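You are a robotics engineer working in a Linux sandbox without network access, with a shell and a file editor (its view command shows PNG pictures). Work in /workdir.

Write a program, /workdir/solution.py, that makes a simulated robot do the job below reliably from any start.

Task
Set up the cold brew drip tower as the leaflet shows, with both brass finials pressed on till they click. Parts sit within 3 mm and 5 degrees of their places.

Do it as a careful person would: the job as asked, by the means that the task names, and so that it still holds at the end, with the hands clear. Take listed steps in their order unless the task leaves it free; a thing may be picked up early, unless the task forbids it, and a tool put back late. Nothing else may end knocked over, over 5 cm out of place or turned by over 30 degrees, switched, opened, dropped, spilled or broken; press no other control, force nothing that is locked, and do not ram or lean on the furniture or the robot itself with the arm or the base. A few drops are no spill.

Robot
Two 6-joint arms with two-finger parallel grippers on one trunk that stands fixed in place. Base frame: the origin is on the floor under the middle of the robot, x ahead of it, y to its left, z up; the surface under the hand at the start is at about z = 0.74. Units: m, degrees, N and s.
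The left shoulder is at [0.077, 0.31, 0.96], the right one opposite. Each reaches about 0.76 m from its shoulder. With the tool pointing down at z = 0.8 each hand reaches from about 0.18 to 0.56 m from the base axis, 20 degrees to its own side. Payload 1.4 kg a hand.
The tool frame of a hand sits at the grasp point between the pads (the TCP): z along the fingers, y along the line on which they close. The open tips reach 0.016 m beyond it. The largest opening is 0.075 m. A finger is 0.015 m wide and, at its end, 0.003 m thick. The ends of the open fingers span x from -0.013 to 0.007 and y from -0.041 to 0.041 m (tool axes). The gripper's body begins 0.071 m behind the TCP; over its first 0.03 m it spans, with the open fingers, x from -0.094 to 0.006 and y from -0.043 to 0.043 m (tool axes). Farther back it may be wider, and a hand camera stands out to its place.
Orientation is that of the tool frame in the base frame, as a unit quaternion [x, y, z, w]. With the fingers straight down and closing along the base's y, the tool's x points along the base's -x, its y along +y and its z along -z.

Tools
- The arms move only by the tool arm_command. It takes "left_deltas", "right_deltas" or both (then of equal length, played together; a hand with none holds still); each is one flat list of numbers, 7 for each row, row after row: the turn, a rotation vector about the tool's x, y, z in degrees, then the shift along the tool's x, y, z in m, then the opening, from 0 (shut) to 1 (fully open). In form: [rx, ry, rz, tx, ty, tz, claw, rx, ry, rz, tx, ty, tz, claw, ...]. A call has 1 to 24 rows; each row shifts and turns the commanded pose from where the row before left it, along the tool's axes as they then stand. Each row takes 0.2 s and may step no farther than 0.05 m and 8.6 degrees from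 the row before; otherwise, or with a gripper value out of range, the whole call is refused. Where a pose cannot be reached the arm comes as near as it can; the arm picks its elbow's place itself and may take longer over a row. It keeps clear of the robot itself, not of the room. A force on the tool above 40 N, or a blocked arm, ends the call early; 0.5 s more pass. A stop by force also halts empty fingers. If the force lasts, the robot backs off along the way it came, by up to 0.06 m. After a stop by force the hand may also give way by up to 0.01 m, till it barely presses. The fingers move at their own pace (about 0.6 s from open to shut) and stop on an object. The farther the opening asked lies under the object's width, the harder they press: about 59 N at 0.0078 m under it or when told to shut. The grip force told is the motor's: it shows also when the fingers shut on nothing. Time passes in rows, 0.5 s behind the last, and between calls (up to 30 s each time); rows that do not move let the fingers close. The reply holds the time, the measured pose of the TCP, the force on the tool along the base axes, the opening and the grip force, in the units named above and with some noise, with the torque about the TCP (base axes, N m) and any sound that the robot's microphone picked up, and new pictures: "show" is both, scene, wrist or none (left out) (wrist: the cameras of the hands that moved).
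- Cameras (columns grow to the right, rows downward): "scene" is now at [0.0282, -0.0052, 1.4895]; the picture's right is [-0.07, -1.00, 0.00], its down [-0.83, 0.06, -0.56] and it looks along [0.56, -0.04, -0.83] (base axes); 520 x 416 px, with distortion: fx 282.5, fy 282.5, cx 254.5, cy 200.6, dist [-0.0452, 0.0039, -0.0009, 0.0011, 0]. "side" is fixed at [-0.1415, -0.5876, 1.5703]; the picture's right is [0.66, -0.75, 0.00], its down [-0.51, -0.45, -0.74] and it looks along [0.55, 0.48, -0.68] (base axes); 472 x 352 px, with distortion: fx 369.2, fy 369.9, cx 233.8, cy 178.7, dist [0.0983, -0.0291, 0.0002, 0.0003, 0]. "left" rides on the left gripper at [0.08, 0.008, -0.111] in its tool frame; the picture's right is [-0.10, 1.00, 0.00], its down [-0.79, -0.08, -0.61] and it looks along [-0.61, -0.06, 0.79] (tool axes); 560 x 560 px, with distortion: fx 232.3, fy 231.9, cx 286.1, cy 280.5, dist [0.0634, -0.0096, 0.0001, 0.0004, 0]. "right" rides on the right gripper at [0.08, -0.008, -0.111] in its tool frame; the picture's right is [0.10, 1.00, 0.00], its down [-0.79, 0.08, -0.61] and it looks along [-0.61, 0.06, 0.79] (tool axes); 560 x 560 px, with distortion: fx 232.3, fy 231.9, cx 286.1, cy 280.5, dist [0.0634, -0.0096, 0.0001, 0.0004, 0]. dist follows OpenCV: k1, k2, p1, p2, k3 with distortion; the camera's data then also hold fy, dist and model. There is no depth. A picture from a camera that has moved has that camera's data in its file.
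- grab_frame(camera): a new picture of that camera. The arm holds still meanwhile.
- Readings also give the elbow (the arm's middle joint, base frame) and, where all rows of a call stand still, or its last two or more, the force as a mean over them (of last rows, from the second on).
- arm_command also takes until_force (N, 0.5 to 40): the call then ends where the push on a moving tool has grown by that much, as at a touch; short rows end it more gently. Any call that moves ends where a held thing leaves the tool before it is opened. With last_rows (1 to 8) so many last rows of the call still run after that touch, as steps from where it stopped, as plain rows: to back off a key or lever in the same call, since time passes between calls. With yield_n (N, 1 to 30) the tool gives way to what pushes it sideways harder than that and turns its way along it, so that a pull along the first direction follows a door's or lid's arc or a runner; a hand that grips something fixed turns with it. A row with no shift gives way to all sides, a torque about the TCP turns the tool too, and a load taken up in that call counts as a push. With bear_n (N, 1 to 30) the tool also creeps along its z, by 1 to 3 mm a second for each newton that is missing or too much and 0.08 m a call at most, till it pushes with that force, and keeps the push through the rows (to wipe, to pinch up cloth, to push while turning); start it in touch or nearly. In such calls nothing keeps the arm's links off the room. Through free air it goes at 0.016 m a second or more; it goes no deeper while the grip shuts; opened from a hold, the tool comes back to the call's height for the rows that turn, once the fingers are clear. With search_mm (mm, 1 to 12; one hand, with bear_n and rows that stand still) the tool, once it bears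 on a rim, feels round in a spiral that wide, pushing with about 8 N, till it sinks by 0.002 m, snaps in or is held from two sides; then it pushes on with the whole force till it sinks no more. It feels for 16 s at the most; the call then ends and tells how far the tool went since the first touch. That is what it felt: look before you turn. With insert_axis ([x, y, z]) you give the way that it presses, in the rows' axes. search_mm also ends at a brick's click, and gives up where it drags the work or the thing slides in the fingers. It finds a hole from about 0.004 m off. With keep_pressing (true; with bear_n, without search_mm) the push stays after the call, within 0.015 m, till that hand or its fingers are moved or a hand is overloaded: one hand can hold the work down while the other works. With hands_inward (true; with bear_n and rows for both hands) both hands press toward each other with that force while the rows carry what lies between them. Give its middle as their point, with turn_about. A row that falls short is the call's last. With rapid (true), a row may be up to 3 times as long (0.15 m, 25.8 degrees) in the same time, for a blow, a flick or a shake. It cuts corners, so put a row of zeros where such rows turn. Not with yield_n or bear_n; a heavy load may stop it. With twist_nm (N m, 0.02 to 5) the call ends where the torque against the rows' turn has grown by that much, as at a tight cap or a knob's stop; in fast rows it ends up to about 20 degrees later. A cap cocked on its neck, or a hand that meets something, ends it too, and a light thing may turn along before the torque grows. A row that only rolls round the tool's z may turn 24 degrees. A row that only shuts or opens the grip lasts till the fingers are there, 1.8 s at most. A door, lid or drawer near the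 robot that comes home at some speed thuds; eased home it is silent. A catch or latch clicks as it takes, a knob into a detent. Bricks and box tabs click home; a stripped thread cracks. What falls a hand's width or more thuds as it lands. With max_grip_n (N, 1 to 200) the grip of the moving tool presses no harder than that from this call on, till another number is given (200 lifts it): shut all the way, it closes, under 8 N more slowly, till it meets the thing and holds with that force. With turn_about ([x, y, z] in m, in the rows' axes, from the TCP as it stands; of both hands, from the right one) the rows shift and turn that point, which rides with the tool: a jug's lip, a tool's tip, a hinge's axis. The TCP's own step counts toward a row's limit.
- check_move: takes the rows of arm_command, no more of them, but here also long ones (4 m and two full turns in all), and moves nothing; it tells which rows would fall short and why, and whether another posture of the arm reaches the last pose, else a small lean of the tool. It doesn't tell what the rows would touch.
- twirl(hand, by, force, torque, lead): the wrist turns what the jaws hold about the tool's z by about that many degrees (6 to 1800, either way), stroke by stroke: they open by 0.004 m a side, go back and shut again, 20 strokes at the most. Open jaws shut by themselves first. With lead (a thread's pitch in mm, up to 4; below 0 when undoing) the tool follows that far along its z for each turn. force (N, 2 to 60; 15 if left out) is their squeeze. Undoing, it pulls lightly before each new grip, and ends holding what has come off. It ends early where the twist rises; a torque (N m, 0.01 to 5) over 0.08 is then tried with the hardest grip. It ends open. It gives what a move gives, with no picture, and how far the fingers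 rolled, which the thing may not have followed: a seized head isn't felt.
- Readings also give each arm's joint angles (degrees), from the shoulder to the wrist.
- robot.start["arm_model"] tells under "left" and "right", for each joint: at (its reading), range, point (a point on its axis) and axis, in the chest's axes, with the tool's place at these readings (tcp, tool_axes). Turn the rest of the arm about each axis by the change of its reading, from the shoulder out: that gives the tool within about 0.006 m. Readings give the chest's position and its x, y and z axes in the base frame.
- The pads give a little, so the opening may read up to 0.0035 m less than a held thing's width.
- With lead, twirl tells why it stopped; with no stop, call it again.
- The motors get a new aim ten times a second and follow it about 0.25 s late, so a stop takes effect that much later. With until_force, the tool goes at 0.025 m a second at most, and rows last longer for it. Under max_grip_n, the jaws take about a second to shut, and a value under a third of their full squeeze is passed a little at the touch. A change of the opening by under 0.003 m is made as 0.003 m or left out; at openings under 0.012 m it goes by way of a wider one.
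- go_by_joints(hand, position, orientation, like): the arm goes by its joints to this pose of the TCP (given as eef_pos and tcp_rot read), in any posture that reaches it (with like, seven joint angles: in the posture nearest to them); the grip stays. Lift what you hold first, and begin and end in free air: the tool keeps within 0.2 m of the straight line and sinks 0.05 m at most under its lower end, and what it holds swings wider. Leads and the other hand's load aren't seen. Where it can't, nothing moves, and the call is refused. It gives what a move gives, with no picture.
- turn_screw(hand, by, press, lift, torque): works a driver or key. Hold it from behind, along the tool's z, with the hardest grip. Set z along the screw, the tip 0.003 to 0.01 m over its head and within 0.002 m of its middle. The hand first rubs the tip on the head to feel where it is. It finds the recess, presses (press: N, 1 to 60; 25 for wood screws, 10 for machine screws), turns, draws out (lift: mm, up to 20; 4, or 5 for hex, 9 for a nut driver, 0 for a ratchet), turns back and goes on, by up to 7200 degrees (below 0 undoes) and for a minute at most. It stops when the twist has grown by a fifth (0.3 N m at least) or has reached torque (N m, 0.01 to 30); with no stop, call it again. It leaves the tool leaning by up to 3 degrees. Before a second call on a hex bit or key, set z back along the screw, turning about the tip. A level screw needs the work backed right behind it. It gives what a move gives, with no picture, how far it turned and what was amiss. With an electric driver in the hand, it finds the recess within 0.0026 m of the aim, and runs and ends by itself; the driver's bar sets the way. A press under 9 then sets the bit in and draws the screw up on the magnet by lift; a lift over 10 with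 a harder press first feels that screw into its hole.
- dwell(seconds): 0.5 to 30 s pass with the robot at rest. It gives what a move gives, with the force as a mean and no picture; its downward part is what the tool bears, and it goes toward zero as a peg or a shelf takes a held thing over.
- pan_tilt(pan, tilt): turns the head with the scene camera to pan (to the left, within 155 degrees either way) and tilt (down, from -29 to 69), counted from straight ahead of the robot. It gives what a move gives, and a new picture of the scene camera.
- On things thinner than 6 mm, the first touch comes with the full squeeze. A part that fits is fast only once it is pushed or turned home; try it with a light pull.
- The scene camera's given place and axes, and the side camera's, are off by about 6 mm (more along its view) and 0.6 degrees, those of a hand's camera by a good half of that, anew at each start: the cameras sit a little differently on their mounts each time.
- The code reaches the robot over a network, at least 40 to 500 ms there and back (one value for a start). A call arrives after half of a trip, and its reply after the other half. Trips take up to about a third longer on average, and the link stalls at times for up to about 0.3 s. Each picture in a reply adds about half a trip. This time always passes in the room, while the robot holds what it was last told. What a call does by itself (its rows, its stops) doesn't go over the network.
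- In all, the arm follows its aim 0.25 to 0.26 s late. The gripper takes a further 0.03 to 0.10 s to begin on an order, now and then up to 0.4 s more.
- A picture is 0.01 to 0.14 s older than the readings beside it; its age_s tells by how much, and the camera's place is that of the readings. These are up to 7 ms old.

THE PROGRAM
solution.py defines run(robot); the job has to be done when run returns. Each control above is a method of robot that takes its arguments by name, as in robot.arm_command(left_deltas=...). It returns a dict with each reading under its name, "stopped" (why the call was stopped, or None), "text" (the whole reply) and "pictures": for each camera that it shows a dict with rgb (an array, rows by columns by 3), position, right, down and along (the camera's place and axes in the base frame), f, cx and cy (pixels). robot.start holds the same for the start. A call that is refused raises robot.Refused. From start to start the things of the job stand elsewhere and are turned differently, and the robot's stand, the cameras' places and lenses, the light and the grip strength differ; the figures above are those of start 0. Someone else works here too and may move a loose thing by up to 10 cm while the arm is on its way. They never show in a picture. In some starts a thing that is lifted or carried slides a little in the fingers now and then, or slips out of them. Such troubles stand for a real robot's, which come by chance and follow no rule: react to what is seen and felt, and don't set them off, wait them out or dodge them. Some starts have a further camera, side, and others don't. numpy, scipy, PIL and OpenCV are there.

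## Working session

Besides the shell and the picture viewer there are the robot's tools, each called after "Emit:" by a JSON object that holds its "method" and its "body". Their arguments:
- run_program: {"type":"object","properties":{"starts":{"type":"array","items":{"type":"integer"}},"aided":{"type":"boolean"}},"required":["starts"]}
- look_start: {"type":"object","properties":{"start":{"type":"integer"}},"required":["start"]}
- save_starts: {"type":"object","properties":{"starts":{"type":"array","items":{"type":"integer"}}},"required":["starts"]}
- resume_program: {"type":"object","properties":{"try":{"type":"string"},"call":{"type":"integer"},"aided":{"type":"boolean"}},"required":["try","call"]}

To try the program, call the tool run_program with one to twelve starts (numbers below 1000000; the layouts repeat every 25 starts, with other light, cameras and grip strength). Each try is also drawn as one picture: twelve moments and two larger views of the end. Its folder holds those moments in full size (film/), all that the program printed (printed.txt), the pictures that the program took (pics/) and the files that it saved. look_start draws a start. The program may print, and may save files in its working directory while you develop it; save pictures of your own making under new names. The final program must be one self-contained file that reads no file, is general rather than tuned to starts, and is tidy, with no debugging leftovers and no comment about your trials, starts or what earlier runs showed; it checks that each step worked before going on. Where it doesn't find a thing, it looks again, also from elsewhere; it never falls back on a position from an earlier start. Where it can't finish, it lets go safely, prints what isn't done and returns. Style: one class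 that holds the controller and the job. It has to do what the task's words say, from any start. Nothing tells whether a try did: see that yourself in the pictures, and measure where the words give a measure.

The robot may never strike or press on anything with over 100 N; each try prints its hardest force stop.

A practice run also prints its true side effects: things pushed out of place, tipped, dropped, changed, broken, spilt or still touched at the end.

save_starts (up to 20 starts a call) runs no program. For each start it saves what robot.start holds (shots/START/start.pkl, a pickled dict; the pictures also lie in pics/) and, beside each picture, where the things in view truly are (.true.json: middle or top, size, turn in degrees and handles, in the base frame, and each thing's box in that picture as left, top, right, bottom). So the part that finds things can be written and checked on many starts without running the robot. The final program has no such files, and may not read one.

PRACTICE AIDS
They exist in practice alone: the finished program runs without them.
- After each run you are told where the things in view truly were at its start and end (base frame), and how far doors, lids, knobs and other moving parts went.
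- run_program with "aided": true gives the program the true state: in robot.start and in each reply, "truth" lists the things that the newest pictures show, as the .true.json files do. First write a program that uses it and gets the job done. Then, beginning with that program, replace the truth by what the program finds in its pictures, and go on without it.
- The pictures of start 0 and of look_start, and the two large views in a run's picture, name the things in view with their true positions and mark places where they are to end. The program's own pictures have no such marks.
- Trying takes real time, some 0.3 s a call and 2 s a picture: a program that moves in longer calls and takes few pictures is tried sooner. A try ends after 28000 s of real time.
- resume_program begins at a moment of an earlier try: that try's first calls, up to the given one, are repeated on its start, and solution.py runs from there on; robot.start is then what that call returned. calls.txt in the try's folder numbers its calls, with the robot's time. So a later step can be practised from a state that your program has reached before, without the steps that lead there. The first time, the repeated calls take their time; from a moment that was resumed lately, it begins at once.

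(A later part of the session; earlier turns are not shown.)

```bash
cd /workdir; cat dev/main.py
```

```text
"""Sets up the cold brew drip tower.

Every thing on the table has a known shape. Its place is found by laying that shape's edges over the
pictures; the same fit tells where the hand truly is, and how a part sits between the fingers.
Shapes are written in mm, everything else is in m and radians unless it says otherwise.
"""
from functools import cache, lru_cache
from heapq import heappop, heappush
from itertools import product
from operator import itemgetter
from types import SimpleNamespace

import cv2
import numpy as np
from scipy.spatial.transform import Rotation

MM = 1e-3
DEG = np.pi / 180
UP = np.array([0.0, 0.0, 1.0])
TABLE = 0.74
WALLS = 0.64
TIGHTEST = -0.012
HOPELESS = 100.0
HANDS = ("left", "right")


# ---------------------------------------------------------------- poses

def pose(p=(0, 0, 0), R=None):
    T = np.eye(4)
    T[:3, 3] = p
    if R is not None:
        T[:3, :3] = R
    return T


def turn(vector):
    return cv2.Rodrigues(np.asarray(vector, float))[0]


def inv(T):
    return pose(-T[:3, :3].T @ T[:3, 3], T[:3, :3].T)


def apply(T, points):
    return np.asarray(points) @ T[:3, :3].T + T[:3, 3]


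def exp6(twist):
    return pose(twist[:3], turn(twist[3:]))


def log6(T):
    return np.r_[T[:3, 3], Rotation.from_matrix(T[:3, :3]).as_rotvec()]


def adjoint(T):
    """Carries a small twist from the frame T into the frame that T is given in."""
    R = T[:3, :3]
    return np.block([[R, np.cross(T[:3, 3], R.T).T], [np.zeros((3, 3)), R]])


def shifted(T, offset):
    T = T.copy()
    T[..., :3, 3] += offset
    return T


def spun(angle):
    return pose(R=turn(UP * angle))


def between(A, B, share):
    twist = log6(inv(A) @ B)
    return A @ exp6(twist * share)


def waypoints(A, B):
    """Poses about 15 mm or 6 degrees apart, from A to B."""
    twist = log6(inv(A) @ B)
    count = int(np.linalg.norm(twist * [1, 1, 1, 0.15, 0.15, 0.15]) / 0.015) + 2
    return [A @ exp6(twist * share) for share in np.linspace(0, 1, count)]


def spread(xy, z, tilt, yaw):
    """How far a pose may be off, from mm and degrees."""
    return np.diag([xy * MM, xy * MM, z * MM, tilt * DEG, tilt * DEG, yaw * DEG])


def heading_of(T):
    return np.arctan2(-T[0, 1], T[1, 1])


def tilt_of(T):
    return np.arccos(np.clip(T[2, 2], -1, 1))


def askew(A, B):
    """The angle between the z axes of two poses."""
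    return tilt_of(inv(A) @ B)


def tool_axes(heading, pitch):
    """Fingers leaning by pitch from straight down toward heading, closing along a level line."""
    return turn(UP * heading) @ turn([0, -pitch, 0]) @ np.diag([-1.0, 1.0, -1.0])


def node(name, local, parent=None, shape=None, **more):
    """A frame in a tree of frames."""
    return SimpleNamespace(name=name, local=local, parent=parent, shape=shape, **more)


def world(n):
    return n.local if n.parent is None else world(n.parent) @ n.local


def lineage(n):
    return [] if n is None else [n.name] + lineage(n.parent)


def attach(n, parent):
    T = world(n)
    n.parent = parent
    n.local = T if parent is None else inv(world(parent)) @ T


# ---------------------------------------------------------------- shapes

# Where a level outline shows as an edge: on the side near the eye or far from it, as the top or bottom
# edge of a wall, only from above or below, or only as the part of a top that stands against what is behind.
NEAR, FAR, TOP, BOTTOM, ABOVE, BELOW, SKYLINE, ALWAYS = range(8)


def circle(r, y=0, x=0, n=48):
    angle = np.arange(n) * 2 * np.pi / n
    return np.c_[np.cos(angle), np.sin(angle)] * r + [x, y]


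def hull(*discs):
    points = np.vstack([circle(r, y, x, 96) for x, y, r in discs])
    return cv2.convexHull(points.astype(np.float32))[:, 0].astype(float)


def rounded(length, width, r):
    return hull(*[(i * (length / 2 - r), j * (width / 2 - r), r) for i in (-1, 1) for j in (-1, 1)])


def rim(length, width):
    return [(0, side * (width / 2 - 2), length, 4, 10) for side in (-1, 1)] \
        + [(side * (length / 2 - 2), 0, 4, width, 10) for side in (-1, 1)]


def make_shape(loops=(), flanks=(), cones=(), glass=(), slabs=(), bars=(), wire=()):
    """loops: level outlines (outline, z, where seen). flanks: round walls whose sides show as edges.
    cones, glass: the round solids (r0, z0, r1, z1, x, y). slabs: flat solids (outline, z0, z1, hole).
    bars: low ribs that hide nothing (x, y, length, width, height). wire: a line that always shows."""
    rows = []
    for line, z, seen in loops:
        line = np.vstack([line, line[:1]])
        run = np.r_[0, np.cumsum(np.linalg.norm(np.diff(line, axis=0), axis=1))]
        n = int(max(24, run[-1]))
        at = (np.arange(n) + 0.5) * run[-1] / n
        xy = np.c_[np.interp(at, run, line[:, 0]), np.interp(at, run, line[:, 1])]
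        along = np.roll(xy, -1, 0) - np.roll(xy, 1, 0)
        along /= np.linalg.norm(along, axis=1)[:, None]
        rows.append(np.c_[xy, np.full(n, z), along, np.zeros(n), np.full(n, run[-1] / n), np.full(n, seen)])
    for a, b in zip(wire[:-1], wire[1:]):
        length = np.linalg.norm(b - a)
        n = int(2 * length)
        at = (np.arange(n)[:, None] + 0.5) / n
        rows.append(np.c_[a + at * (b - a), np.tile([*(b - a) / length, length / n, ALWAYS], (n, 1))])
    rows = np.vstack(rows)
    flanks, cones, glass = [[np.array(c + (0,) * (6 - len(c))) * MM for c in group]
                            for group in (flanks, cones, glass)]
    planes = []
    for line, z0, z1, hole in slabs:
        line = cv2.approxPolyDP(line.astype(np.float32), 0.6, True)[:, 0].astype(float)
        side = np.roll(line, -1, 0) - line
        normal = np.c_[side[:, 1], -side[:, 0], np.zeros(len(side))] / np.linalg.norm(side, axis=1)[:, None]
        reach = np.r_[np.sum(normal[:, :2] * line, 1), z1, -z0] - 0.5
        planes.append((np.vstack([normal, UP, -UP]), reach * MM, hole * MM))
    skin = [rows[::12, :3] * MM]
    for r0, z0, r1, z1, x, y in cones + glass:
        for t in np.linspace(0, 1, int((z1 - z0) / 0.015) + 2):
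            skin.append(np.c_[circle(r0 + t * (r1 - r0), y, x, 10), np.full(10, z0 + t * (z1 - z0))])
    skin = np.vstack(skin)
    centre = (skin.min(0) + skin.max(0)) / 2
    return SimpleNamespace(points=rows[:, :3] * MM, along=rows[:, 3:6], length=rows[:, 6] * MM, seen=rows[:, 7],
                           flanks=flanks, cones=cones, glass=glass, slabs=planes, bars=np.array(bars) * MM, skin=skin,
                           centre=centre, radius=np.linalg.norm(skin - centre, axis=1).max() + 0.004)


def pillar_shape(h):
    return make_shape(
        loops=[(circle(11.85), 0.1, BOTTOM), (circle(12.1), 12, NEAR), (circle(11.9), h - 0.15, TOP),
               (circle(3.6), h + 21.65, SKYLINE)],
        flanks=[(11.85, 0, 11.85, h), (4.88, h, 4.88, h + 20)], cones=[(12, 0, 12, h), (5, h, 5, h + 21)])


PEGS = (-75, 75)
PLATE = hull((0, 0, 42), *[(0, y, 17) for y in PEGS])
SHAPES = {
    "base": make_shape(
        loops=[(rounded(123.4, 198.4, 3), 2.7, NEAR), (rounded(123.9, 198.9, 3), 20.8, FAR), (circle(40.9), 21.8, NEAR),
               (circle(38.6), 29, FAR), (circle(41), 28.7, NEAR), (circle(36.7), 22, FAR)]
        + [(circle(4.8, y), 22, NEAR) for y in PEGS] + [(circle(3.4, y), 35.9, SKYLINE) for y in PEGS],
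        flanks=[(4.85, 22, 4.85, 34, 0, y) for y in PEGS], cones=[(5, 22, 5, 35, 0, y) for y in PEGS],
        slabs=[(rounded(123, 198, 3), 3, 21, 0)]),
    "frame tray": make_shape(
        loops=[(rounded(297.4, 257.4, 12), 0, NEAR), (rounded(300, 260, 12), 9.1, FAR)],
        slabs=[(rounded(297, 257, 12), 0, 4, 0)],
        bars=rim(300, 260) + [(x, y, 80, 8, 16) for x in (-95, 20) for y in (-46, 46)]
        + [(115, y, 9, 9, 17) for y in (-90, -30, 30, 90)]),
    "glass tray": make_shape(
        loops=[(rounded(258.1, 258.1, 12), 0.8, NEAR), (rounded(260, 260, 12), 9.8, FAR),
               (circle(31.8, 75, 75), 3.9, NEAR)],
        flanks=[(31.8, 4, 31.8, 44, 75, 75)], cones=[(32, 4, 32, 44, 75, 75)],
        slabs=[(rounded(258, 258, 12), 0, 4, 0)], bars=rim(260, 260)),
    "long pillar": pillar_shape(115),
    "short pillar": pillar_shape(90),
    "plate": make_shape(
        loops=[(PLATE, 0, BOTTOM), (PLATE, 10, TOP), (circle(26.15), 10, ABOVE), (circle(26.2), 0.15, FAR),
               (circle(26.15), 0, BELOW)] + [(circle(5.4, y), 10, ABOVE) for y in PEGS],
        slabs=[(PLATE, 0, 10, 26)]),
    "carafe": make_shape(
        loops=[(circle(36.4), 4.35, NEAR), (circle(23.1), 62.9, NEAR), (circle(23.2), 79.75, NEAR),
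               (circle(20.8), 85.3, SKYLINE)],
        flanks=[(23.2, 63, 23.2, 79), (35.9, 4, 35.9, 38)],
        glass=[(36, 0, 36, 42), (36, 42, 22, 62), (23, 62, 23, 85)]),
    "grounds chamber": make_shape(
        loops=[(circle(24.8), 2.6, NEAR), (circle(29.65), 47.85, NEAR), (circle(29.55), 56.6, NEAR),
               (circle(29.4), 59.5, SKYLINE)],
        flanks=[(29.6, 48, 29.6, 56), (29.2, 27, 29.2, 48), (25.5, 3, 25.5, 22)],
        glass=[(25, 0, 25, 24), (29, 24, 29, 60)]),
    "water chamber": make_shape(
        loops=[(circle(23.8), 20.9, NEAR), (circle(29.5), 102.85, NEAR), (circle(29.4), 111.6, NEAR),
               (circle(29), 114.6, SKYLINE)],
        flanks=[(29.5, 103, 29.5, 111), (28.8, 42, 28.8, 103), (25.2, 23, 25.2, 34)],
        glass=[(2, 0, 7, 20), (25, 20, 25, 38), (29, 38, 29, 115)]),
    "filter": make_shape(
        loops=[(circle(21.1), 3.8, ABOVE), (circle(6.3), 62.3, BOTTOM), (circle(6.5), 78.4, SKYLINE)],
        flanks=[(7.35, 64, 7.35, 77), (1.85, 4, 1.85, 62)], cones=[(7, 63, 7, 79), (21, 0, 21, 3.5)]),
    "lid": make_shape(
        loops=[(circle(23.8), 0, BOTTOM), (circle(29.6), 7.5, BOTTOM), (circle(29.7), 13.3, SKYLINE),
               (circle(8.6), 14.8, NEAR), (circle(7.3), 32.7, SKYLINE)],
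        flanks=[(8.75, 15, 8.75, 31)], cones=[(8.6, 15, 8.6, 32), (30, 8, 30, 13), (24, 0, 24, 8)]),
    "finial": make_shape(
        loops=[(circle(10.9), 0, BOTTOM), (circle(3.8), 28.65, SKYLINE)],
        flanks=[(10.85, 0, 10.85, 17), (11.1, 17, 9.7, 23.5), (9.6, 23.5, 6.2, 27.2)],
        cones=[(11, 0, 11, 18), (11, 18, 6, 28)]),
}
FINGER_OUTLINE = np.array([(-36.9, 0, -29.1), (-7.2, 0, 13.9), (5.3, 0, 14.7), (6.3, 2.4, 14.4),
                           (6.5, 7.15, -12.7), (7.9, 22.6, -54.1)])
FINGER_CORNERS = np.array([(-7, 0, 15), (6, 0, 15), (-7, 3, 15), (6, 3, 15), (7, 0, -62), (7, 27, -62),
                           (8, 23, -53), (-58, 0, -58), (-58, 26, -58)]) * MM
CAMERA_BALL = (86, 0, -119, 23)

# The parts as they come in their trays: kind, tray, place in the tray.
KIT = [(kind, tray + " tray", pose(np.array(place) * MM)) for kind, tray, place in [
    ("long pillar", "frame", (115, 90, 4)), ("long pillar", "frame", (115, 30, 4)),
    ("short pillar", "frame", (115, -30, 4)), ("short pillar", "frame", (115, -90, 4)),
    ("plate", "frame", (-95, 0, 16)), ("plate", "frame", (20, 0, 16)), ("carafe", "glass", (75, -45, 4)),
    ("grounds chamber", "glass", (-20, 80, 4)), ("filter", "glass", (-20, -5, 4)),
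    ("water chamber", "glass", (75, 75, 6)), ("lid", "glass", (-20, -88, 4)), ("finial", "glass", (-95, 40, 4)),
    ("finial", "glass", (-95, -40, 4))]]

# The leaflet's steps: kind, the place of its foot on the base (y, z), the height at which its foot meets the
# seat's mouth or tip, and the earlier steps whose parts make that seat.
STEPS = [SimpleNamespace(kind=kind, y=y * MM, z=z * MM, depth=(entry - z) * MM, on=on) for kind, y, z, entry, on in [
    ("carafe", 0, 22, 29, []), ("long pillar", -75, 22, 36, []), ("long pillar", 75, 22, 36, []),
    ("plate", 0, 137, 159, [1, 2]), ("grounds chamber", 0, 121, 145, [3]), ("filter", 0, 125, 181, [4]),
    ("short pillar", -75, 147, 159, [1]), ("short pillar", 75, 147, 159, [2]), ("plate", 0, 237, 259, [6, 7]),
    ("finial", 75, 247, 259, [7]), ("finial", -75, 247, 259, [6]), ("water chamber", 0, 209, 224, [8]),
    ("lid", 0, 317, 324, [11])]]


def handling(width, heights, ahead, pitch, gap, play, rise=25, hover=18):
    """width: across the grip. heights: of the grip above the foot, best first. ahead: of the grip from the TCP,
    best first. pitch: the best lean of the fingers (degrees). gap: opening to come by. play: of the part in its
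    seat. rise: lift that frees it from its tray. hover: height over the seat's mouth at which it arrives."""
    return SimpleNamespace(width=width * MM, heights=np.array(heights) * MM, ahead=np.array(ahead) * MM,
                           pitch=pitch * DEG, gap=gap * MM, play=play, rise=rise * MM, hover=hover * MM)


HANDLING = {
    "carafe": handling(46, [74], [5], 40, 72, 0.8),
    "long pillar": handling(24, [70, 85, 100, 50, 25], [0, 8], 45, 46, 0.4),
    "short pillar": handling(24, [58, 70, 80, 40, 20], [0, 8], 45, 46, 0.6),
    "plate": handling(67, [5.5], [5, 12], 30, 75, 0.6, hover=12),
    "grounds chamber": handling(59, [50, 38], [0], 40, 75, 0.9),
    "filter": handling(14, [71], [7, 11], 40, 36, 1.2),
    "finial": handling(22, [13], [7, 10], 45, 44, 0.7),
    "water chamber": handling(59, [100, 80, 60], [0], 50, 75, 1.0, rise=50, hover=34),
    "lid": handling(17, [26.5], [7, 11], 40, 40, 1.2),
}


@cache
def grips(kind):
    """The ways to hold a part, best first: the tool's pose in the part's frame, the point between the pads, and
    a cost. A plate is taken between its big hole and one end; a steep finger would wedge in the hole."""
    how, found = HANDLING[kind], []
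    plate = kind == "plate"
    fingers, body = gripper_balls(how.width + 0.006)
    pitches = np.arange(0, 38, 2.5) if plate else np.r_[0:91:5, 100:180:10, -170:0:10]
    for pitch, (first, height), (second, ahead), aside in product(
            pitches * DEG, enumerate(how.heights), enumerate(how.ahead), (-0.0585, 0.0585) if plate else (0,)):
        R, point = tool_axes(0, pitch), np.array([0, aside, height])
        T = pose(point - ahead * R[:, 2], R)
        near, close = [np.min(distance_to(SHAPES[kind], apply(T, b[:, :3])) - b[:, 3]) for b in (body, fingers)]
        lean = abs(pitch - how.pitch) / DEG
        cost = min(lean ** 2 / 100, 6 + lean / 10) + 0.7 * first ** 1.5 + 3 * second + 3 * (plate and lean > 6) \
            * (pitch > how.pitch) + (max(15 - near / MM, 0) / 6) ** 2
        if near > 0.003 and (plate or close > -0.001):
            found.append(SimpleNamespace(pose=T, point=point, pitch=pitch, cost=cost))
    return sorted(found, key=lambda grip: grip.cost)


def waiting(kind, grip):
    """Where the open hand waits before it goes down to a grip."""
    return shifted(grip, 0.03 * UP if kind == "plate" else 0.015 * UP - 0.035 * grip[..., :3, 2])


def visible_edges(shape, eye):
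    """Points, directions and lengths of the edges that face an eye given in the shape's frame."""
    sight = eye - shape.points
    facing = (sight[:, 0] * shape.along[:, 1] - sight[:, 1] * shape.along[:, 0]) \
        / np.linalg.norm(sight[:, :2], axis=1).clip(1e-6)
    above = sight[:, 2] > 0
    shows = np.choose(shape.seen.astype(int), [
        facing > 0.05, (facing < -0.05) & above, above | (facing > 0), ~above | (facing > 0), above, ~above,
< truncated lines 332-547 >
...ikely = samples.clarity * np.exp(-0.5 * (misfit / scale) ** 2)
    best = np.arange(len(uv)), likely.argmax(1)
    samples.match = likely[best]
    weight = likely[best] / (likely.sum(1) + 0.15) * np.sqrt(samples.clarity[best]) / max(scale, 0.7) ** 2
    pull = np.stack([np.sum((pixels(view, seen + 1e-5 * axis) - uv) * samples.normal, 1) / 1e-5
                     for axis in np.eye(3)], 1) @ camera[:3, :3].T
    moved, moving = lineage(samples.thing), lineage(view.camera)
    columns, slopes = [], []
    for k, (n, leeway, _) in enumerate(loose):
        sign = (n.name in moved) - (n.name in moving)
        if sign:
            T = world(n)
            slopes.append(sign * np.c_[pull @ T[:3, :3], np.cross(places - T[:3, 3], pull) @ T[:3, :3]] @ leeway)
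            columns += range(6 * k, 6 * k + 6)
    return misfit[best], weight, columns, np.hstack(slopes) if slopes else np.zeros((len(uv), 0))


def fit(views, things, loose, blockers=None, scales=(3, 2, 1.3, 0.9), spacing=3.0):
    """Moves the loose nodes (node, leeway, expected pose) till the things' edges lie on the pictures' edges.
    Returns each thing's match (0 to 1) with its number of samples, and each loose node's covariance."""
    leeways = [np.linalg.inv(leeway + 1e-8 * np.eye(6)) for _, leeway, _ in loose]
    for scale in scales:
        groups = [s for view in views for s in edge_samples(view, things, blockers or things, spacing)]
        for samples in groups:
            find_edges(samples, np.ceil(2.5 * scale + 1))
        for _ in range(3):
            H = np.eye(6 * len(loose))
            g = -np.concatenate([back @ log6(inv(expected) @ n.local) for (n, _, expected), back in zip(loose, leeways)])
            for samples in groups:
                misfit, weight, columns, slopes = edge_equations(samples, loose, scale)
                H[np.ix_(columns, columns)] += slopes.T @ (slopes * weight[:, None])
                g[columns] += slopes.T @ (weight * misfit)
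            step = np.linalg.solve(H, g).reshape(-1, 6)
            for (n, leeway, _), change in zip(loose, step):
                n.local = n.local @ exp6(leeway @ change)
    result = SimpleNamespace(match={}, count={}, doubt={}, groups=groups)
    for thing in things:
        matches = np.concatenate([s.match for s in groups if s.thing is thing] + [[]])
        result.count[thing.name] = len(matches)
        result.match[thing.name] = matches.sum() / max(len(matches), 1)
    result.mean, count = mean_match(result, things), sum(result.count.values())
    result.worth = result.mean * count / (count + 20)
    covariance = np.linalg.inv(H)
    for k, (n, leeway, _) in enumerate(loose):
        result.doubt[n.name] = leeway @ covariance[6 * k:6 * k + 6, 6 * k:6 * k + 6] @ leeway.T
    return result


def mean_match(result, things):
    counts = [result.count[thing.name] for thing in things]
    return np.dot(counts, [result.match[thing.name] for thing in things]) / max(sum(counts), 1)


def edge_response(view, blur):
    """For twelve directions, how near each pixel is to an edge across that direction."""
    if blur not in view.responses:
        smooth = cv2.GaussianBlur(np.log(view.image + 40), (0, 0), 0.9)
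        gx, gy = cv2.Sobel(smooth, -1, 1, 0) / 8, cv2.Sobel(smooth, -1, 0, 1) / 8
        xx, xy, yy = (gx * gx).sum(2), (gx * gy).sum(2), (gy * gy).sum(2)
        angle = 0.5 * np.arctan2(2 * xy, xx - yy)
        strength = (xx + yy) / (xx + yy + 0.06 ** 2) * view.free
        disc = cv2.getStructuringElement(cv2.MORPH_ELLIPSE, (2 * blur + 1, 2 * blur + 1))
        view.responses[blur] = np.stack([
            cv2.GaussianBlur(cv2.dilate(strength * np.cos(angle - k * np.pi / 12) ** 16, disc), (0, 0), 0.6 * blur)
            for k in range(12)])
    return view.responses[blur]


def guesses(views, things, n, leeway, tries=2000, keep=4, blur=3):
    """The poses of a node, within its leeway, at which the things' edges agree best with the pictures, each with
    its score."""
    T, sights = world(n), []
    for view in views:
        groups = edge_samples(view, things, things, 6.0)
        if groups:
            ends = np.stack([np.vstack([apply(inv(T) @ world(s.thing), s.points + reach * s.along) for s in groups])
                             for reach in (0, 1e-3)])
            chosen = np.linspace(0, ends.shape[1] - 1, min(ends.shape[1], 250)).astype(int)
            sights.append((view, ends[:, None, chosen], inv(world(view.camera)) @ T))
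    if not sights:
        return [(0.0, n.local)]

    def agreement(draws):
        twist = draws @ leeway.T
        R, shift = Rotation.from_rotvec(twist[:, 3:]).as_matrix(), twist[:, None, :3]
        score = -0.002 * (draws ** 2).sum(1)
        for view, ends, to_camera in sights:
            moved = (ends - shift) @ R if n.name in lineage(view.camera) else ends @ R.transpose(0, 2, 1) + shift
            uv, beside = pixels(view, apply(to_camera, moved))
            way = beside - uv
            bins = np.round(np.arctan2(way[..., 0], -way[..., 1]) * 12 / np.pi).astype(int) % 12
            good, whole = usable(view, uv)
            response = edge_response(view, blur)[bins, whole[..., 1], whole[..., 0]]
            score += np.where(good, response, 0.15).mean(1) / len(views)
        return score

    random = np.random.default_rng(0)
    used = np.abs(leeway).sum(0) > 1e-6
    draws = random.normal(size=(tries, 6)) * used
    draws[0] = 0
    scores = np.concatenate([agreement(part) for part in np.array_split(draws, tries // 1000 + 1)])
    for shrink in (0.25, 0.1, 0.04):
        best = draws[np.argsort(-scores)[:30]]
        draws = np.vstack([best, np.repeat(best, 15, 0) + random.normal(size=(450, 6)) * used * shrink])
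        scores = agreement(draws)
    distinct = []
    for k in np.argsort(-scores)[:150]:
        if all(np.linalg.norm(draws[k] - draws[other]) > 0.3 for other in distinct):
            distinct.append(k)
    return [(scores[k], n.local @ exp6(leeway @ draws[k])) for k in distinct[:keep]]


def locate(views, things, n, leeway, blockers=None, **search):
    """Puts a node at the pose that fits best of all within its leeway."""
    expected, best = n.local, None
    for _, guess in guesses(views, things, n, leeway, **search):
        n.local = guess
        result = fit(views, things, [(n, 2 * leeway, expected)], blockers, scales=(2.5, 1.5, 0.9))
        if best is None or result.worth > best.worth:
            best, best.local = result, n.local
    n.local = best.local
    return best


def blank_edges(view, groups):
    """Leaves the edges that are accounted for out of a view."""
    for samples in groups:
        for uv in samples.uv[samples.match > 0.4]:
            cv2.circle(view.free, uv.round().astype(int).tolist(), 2, 0, -1)
    view.responses.clear()


def changes(before, now):
    """The pixels at which the picture of a fixed camera has changed."""
    ratio = np.subtract(*[np.log(cv2.GaussianBlur(view.image, (0, 0), 1) + 30) for view in (now, before)])
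    change = np.linalg.norm(ratio - np.median(ratio, axis=(0, 1)), axis=2)
    return (change > max(0.08, 7 * np.median(change))).astype(np.uint8)


def rays_through(view, mask, most=24):
    """Rays from a camera through points spread over the marked pixels."""
    weight = cv2.GaussianBlur(mask.astype(np.float32), (0, 0), 2.5)
    matrix = np.array([[view.focal[0], 0, view.middle[0]], [0, view.focal[1], view.middle[1]], [0, 0, 1]])
    rays = []
    while len(rays) < most and weight.max() > 0.25:
        pixel = cv2.minMaxLoc(weight)[3]
        flat = cv2.undistortPoints(np.array([[pixel]], float), matrix, view.dist)
        rays.append(world(view.camera)[:3, :3] @ np.r_[flat.ravel(), 1])
        cv2.circle(weight, pixel, 10, 0, -1)
    return rays


def lying_about(kind, floors):
    """The ways in which a part may stand or lie near spots, each as a pose with its leeway."""
    found = []
    for floor, stance in product(floors, stances(kind)):
        upright = abs(stance[2, 2]) > 0.99
        headings = range(0, 180, 30) if kind == "plate" else [0] if upright else range(0, 360, 30)
        found += [(resting(kind, stance, floor + 0.002 * UP, heading * DEG), spread(20, 4, 4, 12 * (len(headings) > 1)))
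                  for heading in headings]
    return found


def level(shape, T, leeway):
    """A leeway along the room's axes and about the middle of a shape at T, in that shape's frame."""
    return adjoint(inv(T) @ pose(apply(T, shape.centre))) @ leeway


def try_pose(views, shape, T, leeway, blockers):
    probe = node("probe", T, None, shape)
    result = fit(views, [probe], [(probe, level(shape, T, leeway), T)], blockers + [probe], spacing=2.0)
    result.local, result.views = probe.local, views
    return result


def search(views, shape, candidates, blockers):
    """Tries a shape at and around candidate poses, and returns its best fits to the pictures."""
    rough = []
    for T, leeway in candidates:
        if views and all(inside(view, pixels(view, apply(inv(world(view.camera)) @ T, shape.centre))) for view in views):
            probe = node("probe", T, None, shape)
            rough += guesses(views, [probe], probe, level(shape, T, leeway), tries=1500, keep=2)
    return [try_pose(views, shape, T, spread(8, 8, 8, 8), blockers)
            for _, T in sorted(rough, key=lambda guess: -guess[0])[:24]]


# ---------------------------------------------------------------- the arms

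JOINT_LIMITS = np.array([(-148, 148), (-88, 118), (2, 175), (-88, 88), (2, 178), (-118, 118)]) * DEG
JOINT_STIFFNESS = (270, 270, 270, 12, 12, 12)
UPPER_ARM, FOREARM, WRIST, HAND, CRANK, ELBOW_BEND = 0.264, 0.2523, 0.074, 0.166, 0.044, 13.77 * DEG


def side_of(hand):
    return 1 if hand == "left" else -1


def arm_foot(hand):
    return np.array([0.06, 0.3 * side_of(hand), 0.96])


def parking(hand):
    """Where a hand waits, out of the other's way and of the head's sight of the table."""
    return pose([0.28, 0.41 * side_of(hand), 1.02], tool_axes(0.3 * side_of(hand), 15 * DEG))


def bearing(hand, point):
    return np.arctan2(*(point - arm_foot(hand))[1::-1])


def distance_to_stand(points):
    """Distance from the platform and the two posts that carry the arms."""
    x, y, z = np.moveaxis(points, -1, 0)
    return np.minimum(np.hypot((x - 0.158).clip(0), (z - 0.853).clip(0)),
                      np.hypot((np.hypot(x - 0.06, abs(y) - 0.3) - 0.062).clip(0), (z - 1.0).clip(0)))


def posture(hand, T):
    """The arm at one or many tool poses: a point and the axis of each joint, how far the wrist is twisted, and
    the room left to the nearest limit."""
    def dot(a, b):
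        return np.sum(a * b, -1, keepdims=True)

    x, z, tcp = T[..., :3, 0], T[..., :3, 2], T[..., :3, 3]
    wrist = tcp - CRANK * x - HAND * z
    out = (wrist - arm_foot(hand)) * [1, 1, 0]
    out /= np.sqrt(dot(out, out))
    across = np.cross(UP, out)
    lean = np.arctan2(dot(z, out), dot(z, UP)) % (2 * np.pi)
    shoulder = arm_foot(hand) + 0.02 * out
    bend = wrist - WRIST * (np.sin(lean) * out + np.cos(lean) * UP)
    r, h = dot(bend - shoulder, out), dot(bend - shoulder, UP)
    elbow = np.arccos(np.clip((r * r + h * h - UPPER_ARM ** 2 - FOREARM ** 2) / (2 * UPPER_ARM * FOREARM), -1, 1))
    lift = np.arctan2(r, h) - np.arctan2(FOREARM * np.sin(elbow), UPPER_ARM + FOREARM * np.cos(elbow))
    yaw_axis = np.cos(lean) * out - np.sin(lean) * UP
    yaw = np.arccos(np.clip(dot(z, across), -1, 1))
    roll = np.arctan2(dot(x, np.cross(z, yaw_axis)), dot(x, yaw_axis))
    angles = np.concatenate([np.arctan2(out[..., 1:2], out[..., :1]), lift, elbow + ELBOW_BEND,
                             lean - lift - elbow - ELBOW_BEND, yaw, roll], -1)
    camera = distance_to_stand(tcp + (CAMERA_BALL[0] * x + CAMERA_BALL[2] * z) * MM) - CAMERA_BALL[3] * MM
    room = np.concatenate([angles - JOINT_LIMITS[:, 0], JOINT_LIMITS[:, 1] - angles, camera[..., None] * DEG / MM,
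                           (UPPER_ARM + FOREARM - np.hypot(r, h)) * DEG / (2 * MM)], -1).min(-1)
    points = [arm_foot(hand), shoulder, shoulder + UPPER_ARM * (np.sin(lift) * out + np.cos(lift) * UP), bend,
              wrist, wrist]
    return SimpleNamespace(points=points, axes=[UP, across, across, across, yaw_axis, z], room=room, across=across,
                           twist=np.hypot(yaw - np.pi / 2, roll)[..., 0])


def ways(hand, start, goal):
    """Corners of ways from one tool pose to another, the low and direct ones first. The others rise higher, or
    draw the hand in toward the arm's foot while it swings over."""
    def drawn_in(T, pull, height):
        return shifted(T, max(height - T[2, 3], 0) * UP - pull * spun(bearing(hand, T[:3, 3]))[:3, 0])

    def reach(T):
        return np.linalg.norm((T[:3, 3] - arm_foot(hand))[:2])

    for height in min(start[2, 3], goal[2, 3]) + np.arange(0, 0.36, 0.02):
        high, low = [[shifted(T, UP * np.clip(height - T[2, 3], 0, climb)) for T in (start, goal)] for climb in (1, 0.03)]
        yield [start, *high, goal]
        for (a, b), pull in ((high, 0.06), (low, 0.06), (low, 0.12), (low, 0.18), (low, -0.06)):
            yield [start, a, drawn_in(between(a, b, 0.5), pull, height), b, goal]
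        for radius in (0.36, 0.28):
            yield [start, low[0], *[drawn_in(T, max(reach(T) - radius, 0), height) for T in low], low[1], goal]


def leaning(hand, T, force):
    """The pose to aim at so that the tool, held still at T, pushes with a force."""
    arm, aim = posture(hand, T), T
    for point, axis, stiffness in list(zip(arm.points, arm.axes, JOINT_STIFFNESS))[::-1]:
        R = turn(axis * (np.cross(axis, T[:3, 3] - point) @ force) / stiffness)
        aim = pose(point - R @ point, R) @ aim
    return aim


def error_terms(hand, T):
    """How the true tool pose may differ from a reading T, one column for each cause at its usual size:
    joint zeros, sag under weight, a shift of the measured room, and the camera's mount."""
    arm = posture(hand, T)
    R, p = T[:3, :3], T[:3, 3]
    points, axes = np.array(arm.points), np.array(arm.axes)
    joints = np.r_[(np.cross(axes, p - points) @ R).T, (axes @ R).T]
    weights = [(10, points[1:3].mean(0), 1), (10, points[2:4].mean(0), 2), (5, points[4], 3),
               (7, apply(T, [-0.04, 0, -0.1]), 5)]
    torque = np.array([sum(w * np.cross(UP, at - points[j]) @ axes[j] for w, at, last in weights if last >= j)
                       for j in range(6)])
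    room = adjoint(inv(T) @ pose([0.45, 0, TABLE])) @ spread(8, 3, 0.1, 0.6)
    return np.hstack([joints * 2.5 * DEG, joints * torque * 0.15 * DEG, room, spread(1, 1, 0.3, 0.3)])


LOCAL_ERROR = spread(0.8, 0.8, 0.15, 0.15) ** 2
CHANCE_ERROR = spread(0.5, 0.5, 0.08, 0.08) ** 2


def likeness(A, B):
    """Near 1 for tool poses in which the arm errs alike, falling to 0 with their distance."""
    return np.exp(-np.sum(((A - B) / [0.7, 0.7, 0.7, 0.15]) ** 2, axis=(-2, -1)))
```

```bash
cd /workdir; sed -n 328,550p dev/main.py
```

```text
        / np.linalg.norm(sight[:, :2], axis=1).clip(1e-6)
    above = sight[:, 2] > 0
    shows = np.choose(shape.seen.astype(int), [
        facing > 0.05, (facing < -0.05) & above, above | (facing > 0), ~above | (facing > 0), above, ~above,
        (facing < 0) == above, True])
    points, along, length = [shape.points[shows]], [shape.along[shows]], [shape.length[shows]]
    for r0, z0, r1, z1, x, y in shape.flanks:
        e = eye - [x, y, 0]
        graze = (r0 + (r1 - r0) * (e[2] - z0) / (z1 - z0)) / max(np.hypot(*e[:2]), 1e-6)
        if abs(graze) >= 1:
            continue
        size = np.hypot(r1 - r0, z1 - z0)
        n = int(max(2, size / MM))
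        at = (np.arange(n)[:, None] + 0.5) / n
        for side in (-1, 1):
            angle = np.arctan2(e[1], e[0]) + side * np.arccos(graze)
            out = np.array([np.cos(angle), np.sin(angle), 0])
            a, b = out * r0 + [x, y, z0], out * r1 + [x, y, z1]
            points.append(a + at * (b - a))
            along.append(np.tile(side * (b - a) / size, (n, 1)))
            length.append(np.full(n, size / n))
    return np.concatenate(points), np.concatenate(along), np.concatenate(length)


def hidden_by(shape, eye, points, own):
    """Which points the shape hides from the eye, all in the shape's frame."""
    ray = points - eye
    end = 1 - MM / np.linalg.norm(ray, axis=1)
    rise = np.where(np.abs(ray[:, 2]) < 1e-9, 1e-9, ray[:, 2])
    hidden = np.zeros(len(points), bool)
    grow = -0.4 * MM if own else 0.0
    for r0, z0, r1, z1, x, y in shape.cones + ([] if own else shape.glass):
        a, b = (z0 - grow - eye[2]) / rise, (z1 + grow - eye[2]) / rise
        first, last = np.maximum(np.minimum(a, b), 0), np.minimum(np.maximum(a, b), end)
        slope = (r1 - r0) / (z1 - z0)
        r, dr, e = r0 + grow + slope * (eye[2] - z0), slope * rise, eye[:2] - [x, y]
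        A, B, C = ray[:, 0] ** 2 + ray[:, 1] ** 2 - dr ** 2, ray[:, :2] @ e - r * dr, e @ e - r * r
        nearest = np.clip(-B / np.where(np.abs(A) < 1e-12, 1e-12, A), first, last)
        hidden |= (first < last) & (np.minimum.reduce([A * t * t + 2 * B * t + C for t in (first, last, nearest)]) < 0)
    for normals, reach, hole in shape.slabs:
        speed = ray @ normals.T
        speed = np.where(np.abs(speed) < 1e-9, 1e-9, speed)
        t = (reach - normals @ eye) / speed
        first = np.where(speed < 0, t, 0).max(1).clip(0)
        last = np.minimum(np.where(speed > 0, t, 1).min(1), end)
        widest = np.maximum(*[np.linalg.norm(eye[:2] + u[:, None] * ray[:, :2], axis=1) for u in (first, last)])
        hidden |= (first < last) & (widest > hole + 0.3 * MM)
    return hidden


def distance_to(shape, points):
    """Distance of points in the shape's frame from its solids; below zero inside."""
    best = np.full(points.shape[:-1], np.inf)
    height = points[..., 2]
    parts = []
    for r0, z0, r1, z1, x, y in shape.cones + shape.glass:
        r = r0 + (r1 - r0) * np.clip((height - z0) / (z1 - z0), 0, 1)
        parts.append((np.hypot(points[..., 0] - x, points[..., 1] - y) - r, np.maximum(z0 - height, height - z1)))
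    for normals, reach, hole in shape.slabs:
        beyond = points @ normals.T - reach
        aside = beyond[..., :-2].max(-1)
        if hole:
            aside = np.maximum(aside, hole - np.hypot(points[..., 0], points[..., 1]))
        parts.append((aside, beyond[..., -2:].max(-1)))
    for x, y, length, width, top in shape.bars:
        parts.append((np.maximum(abs(points[..., 0] - x) - length / 2, abs(points[..., 1] - y) - width / 2),
                      height - top))
    for aside, beyond in parts:
        best = np.minimum(best, np.hypot(aside.clip(0), beyond.clip(0)) + np.maximum(aside, beyond).clip(None, 0))
    return best


def stances(kind):
    """The poses in which a part can rest on a level surface, upright first. A lying one has its foot toward -x."""
    shape, found = SHAPES[kind], [np.eye(4)]
    if kind == "plate":
        return found
    profile = np.c_[np.hypot(*shape.skin[:, :2].T), shape.skin[:, 2]] / MM
    outline = cv2.convexHull(np.vstack([profile, profile * [-1, 1]]).astype(np.float32))
    corners = cv2.approxPolyDP(outline, 1.5, True)[:, 0] * MM
    for a, b in zip(corners, np.roll(corners, -1, 0)):
        length = np.linalg.norm(b - a)
        along = (b - a) / length
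        out = along[::-1] * [1, -1]
        balance = (shape.centre[::2] - a) @ along
        if out[0] > -0.1 and out[1] > -0.5 and length > 0.016 and -0.004 < balance < length + 0.004:
            found.append(pose(UP * (out @ a), turn([0, np.arctan2(out[0], -out[1]), 0])))
    return found


def resting(kind, stance, spot, heading):
    """A part in a stance with its middle over a spot."""
    T = spun(heading) @ stance
    return shifted(T, spot - apply(T, SHAPES[kind].centre) * [1, 1, 0])


@lru_cache(64)
def gripper_balls(opening):
    """The hand as balls in the tool frame (x, y, z, radius): the fingers, and all behind them."""
    fingers = []
    for z in (14, 6, -4, -16, -30, -44, -58):
        back, thick = -7 - 0.7 * (14 - z), np.interp(z, (-54, -13, 15), (23, 7, 2.4))
        for x in np.linspace(back, 6, int((6 - back) / 14) + 2):
            fingers += [(x, side * (opening / MM / 2 + y), z, 1) for side in (-1, 1) for y in (0, thick)]
    half = max(43, opening / MM / 2 + 27) - 8
    body = [(x, y, z, 9) for x in np.linspace(-86, -1, 6) for y in np.linspace(-half, half, 7) for z in (-69, -92)]
    body += [(-44, 0, z, 33) for z in range(-115, -260, -25)] + [(-100, 0, -165, 40), CAMERA_BALL]
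    body += [(x, 0, -122, 6) for x in range(0, 70, 10)]
    return np.array(fingers) * MM, np.array(body) * MM


# ---------------------------------------------------------------- pictures

def make_view(picture, camera):
    height, width = picture["rgb"].shape[:2]
    return SimpleNamespace(
        camera=camera, image=picture["rgb"].astype(np.float32), size=np.array([width, height]),
        focal=np.array([picture["f"], picture.get("fy", picture["f"])]),
        middle=np.array([picture["cx"], picture["cy"]]), dist=np.asarray(picture.get("dist", np.zeros(5)), float),
        free=np.ones((height, width), np.uint8), responses={})


def camera_pose(picture):
    u, _, v = np.linalg.svd(np.c_[picture["right"], picture["down"], picture["along"]])
    return pose(picture["position"], u @ v)


def pixels(view, points):
    """Pixels of points in the camera's frame."""
    depth = np.maximum(points[..., 2], 1e-3)
    x, y = points[..., 0] / depth, points[..., 1] / depth
    k1, k2, p1, p2, k3 = view.dist
    r2 = x * x + y * y
    q = np.minimum(r2, 3.5)
    gain = 1 + q * (k1 + q * (k2 + q * k3))
    return np.stack([x * gain + 2 * p1 * x * y + p2 * (r2 + 2 * x * x),
                     y * gain + p1 * (r2 + 2 * y * y) + 2 * p2 * x * y], -1) * view.focal + view.middle


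def inside(view, uv):
    return (uv[..., 0] > 3) & (uv[..., 0] < view.size[0] - 4) & (uv[..., 1] > 3) & (uv[..., 1] < view.size[1] - 4)


def usable(view, uv):
    """Whether pixels lie in the picture and clear of the robot, and their whole-number places."""
    within = inside(view, uv)
    whole = np.where(within[..., None], uv, 0).round().astype(int)
    return within & (view.free[whole[..., 1], whole[..., 0]] > 0), whole


def mask_own_gripper(view, opening):
    blocked = np.zeros_like(view.free)
    solids = [(FINGER_CORNERS + [0, opening / 2, 0]) * [1, side, 1] for side in (-1, 1)]
    half = max(0.043, opening / 2 + 0.027)
    solids.append([(x, y, z) for x in (0.008, -0.094) for y in (-half, half) for z in (-0.061, -0.11)])
    solids.append([(x, y, z) for x in (-0.012, -0.07) for y in (-0.03, 0.03) for z in (-0.1, -0.17)])
    for corners in solids:
        uv = pixels(view, apply(inv(view.camera.local), corners)).clip(-2000, 2000)
        cv2.fillConvexPoly(blocked, cv2.convexHull(uv.round().astype(np.int32)), 1)
    view.free = 1 - cv2.dilate(blocked, np.ones((5, 5), np.uint8))


def edge_samples(view, things, blockers, spacing):
    """For each thing, evenly spaced points on those of its edges that the picture should show."""
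    camera = world(view.camera)
    eye = camera[:3, 3]
    solids = [(b, world(b)) for b in blockers]
    found = []
    for thing in things:
        T = world(thing)
        points, along, length = visible_edges(thing.shape, apply(inv(T), eye))
        M = inv(camera) @ T
        seen = apply(M, points)
        uv = pixels(view, seen)
        step = pixels(view, seen + along @ M[:3, :3].T * 1e-4) - uv
        speed = np.linalg.norm(step, axis=1).clip(1e-9)
        count = np.floor(np.cumsum(np.minimum(speed * length / 1e-4 / spacing, 1)))
        keep = np.flatnonzero((np.diff(count, prepend=0) > 0) & (seen[:, 2] > 0.02) & usable(view, uv)[0])
        places = apply(T, points[keep])
        rays = (places - eye) / np.linalg.norm(places - eye, axis=1)[:, None]
        clear = np.ones(len(keep), bool)
        for blocker, B in solids:
            centre = apply(B, blocker.shape.centre) - eye
            near = clear & (centre @ centre - (rays @ centre) ** 2 < blocker.shape.radius ** 2)
            if near.any():
                back = inv(B)
                clear[near] = ~hidden_by(blocker.shape, apply(back, eye), apply(back, places[near]), blocker is thing)
        keep = keep[clear]
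        if len(keep):
            found.append(SimpleNamespace(view=view, thing=thing, points=points[keep], along=along[keep], uv=uv[keep],
                                         normal=np.c_[-step[keep, 1], step[keep, 0]] / speed[keep, None]))
    return found


def find_edges(samples, reach):
    """Notes the colour steps across each sample: how far off they lie and how clear they are."""
    offsets = np.arange(-reach - 2, reach + 2.01, 0.5)
    across = samples.uv[:, None] + offsets[:, None] * samples.normal[:, None]
    aside = samples.normal[:, None, ::-1] * [1, -1]
    colours = sum(cv2.remap(samples.view.image, (across + k * aside).astype(np.float32), None, cv2.INTER_CUBIC,
                            borderMode=cv2.BORDER_REPLICATE) for k in (-1.2, 0, 1.2)) / 3
    colours = (colours[:, :-2] + 2 * colours[:, 1:-1] + colours[:, 2:]) / 4
    step = np.linalg.norm(colours[:, 3:] - colours[:, :-3], axis=2) / 1.5
    level = (colours[:, 4:-1] + colours[:, 1:-4]).mean(2) / 2
    a, b, c = step[:, :-2], step[:, 1:-1], step[:, 2:]
    contrast = b / (2.5 + 0.03 * level)
    peak = (b > a) & (b >= c) & (contrast > 0.7)
    samples.offsets = np.where(peak, offsets[3:-4] + 0.25 + 0.25 * (a - c) / np.minimum(a - 2 * b + c, -1e-6), 0)
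    samples.clarity = np.where(peak, contrast ** 2 / (contrast ** 2 + 4), 0)


def edge_equations(samples, loose, scale):
    """Misfit of the samples in pixels, its weights, and how it changes with each loose node."""
    view = samples.view
    places = apply(world(samples.thing), samples.points)
    camera = world(view.camera)
    seen = apply(inv(camera), places)
    uv = pixels(view, seen)
    misfit = samples.offsets - np.sum((uv - samples.uv) * samples.normal, 1)[:, None]
    likely = samples.clarity * np.exp(-0.5 * (misfit / scale) ** 2)
    best = np.arange(len(uv)), likely.argmax(1)
    samples.match = likely[best]
    weight = likely[best] / (likely.sum(1) + 0.15) * np.sqrt(samples.clarity[best]) / max(scale, 0.7) ** 2
```

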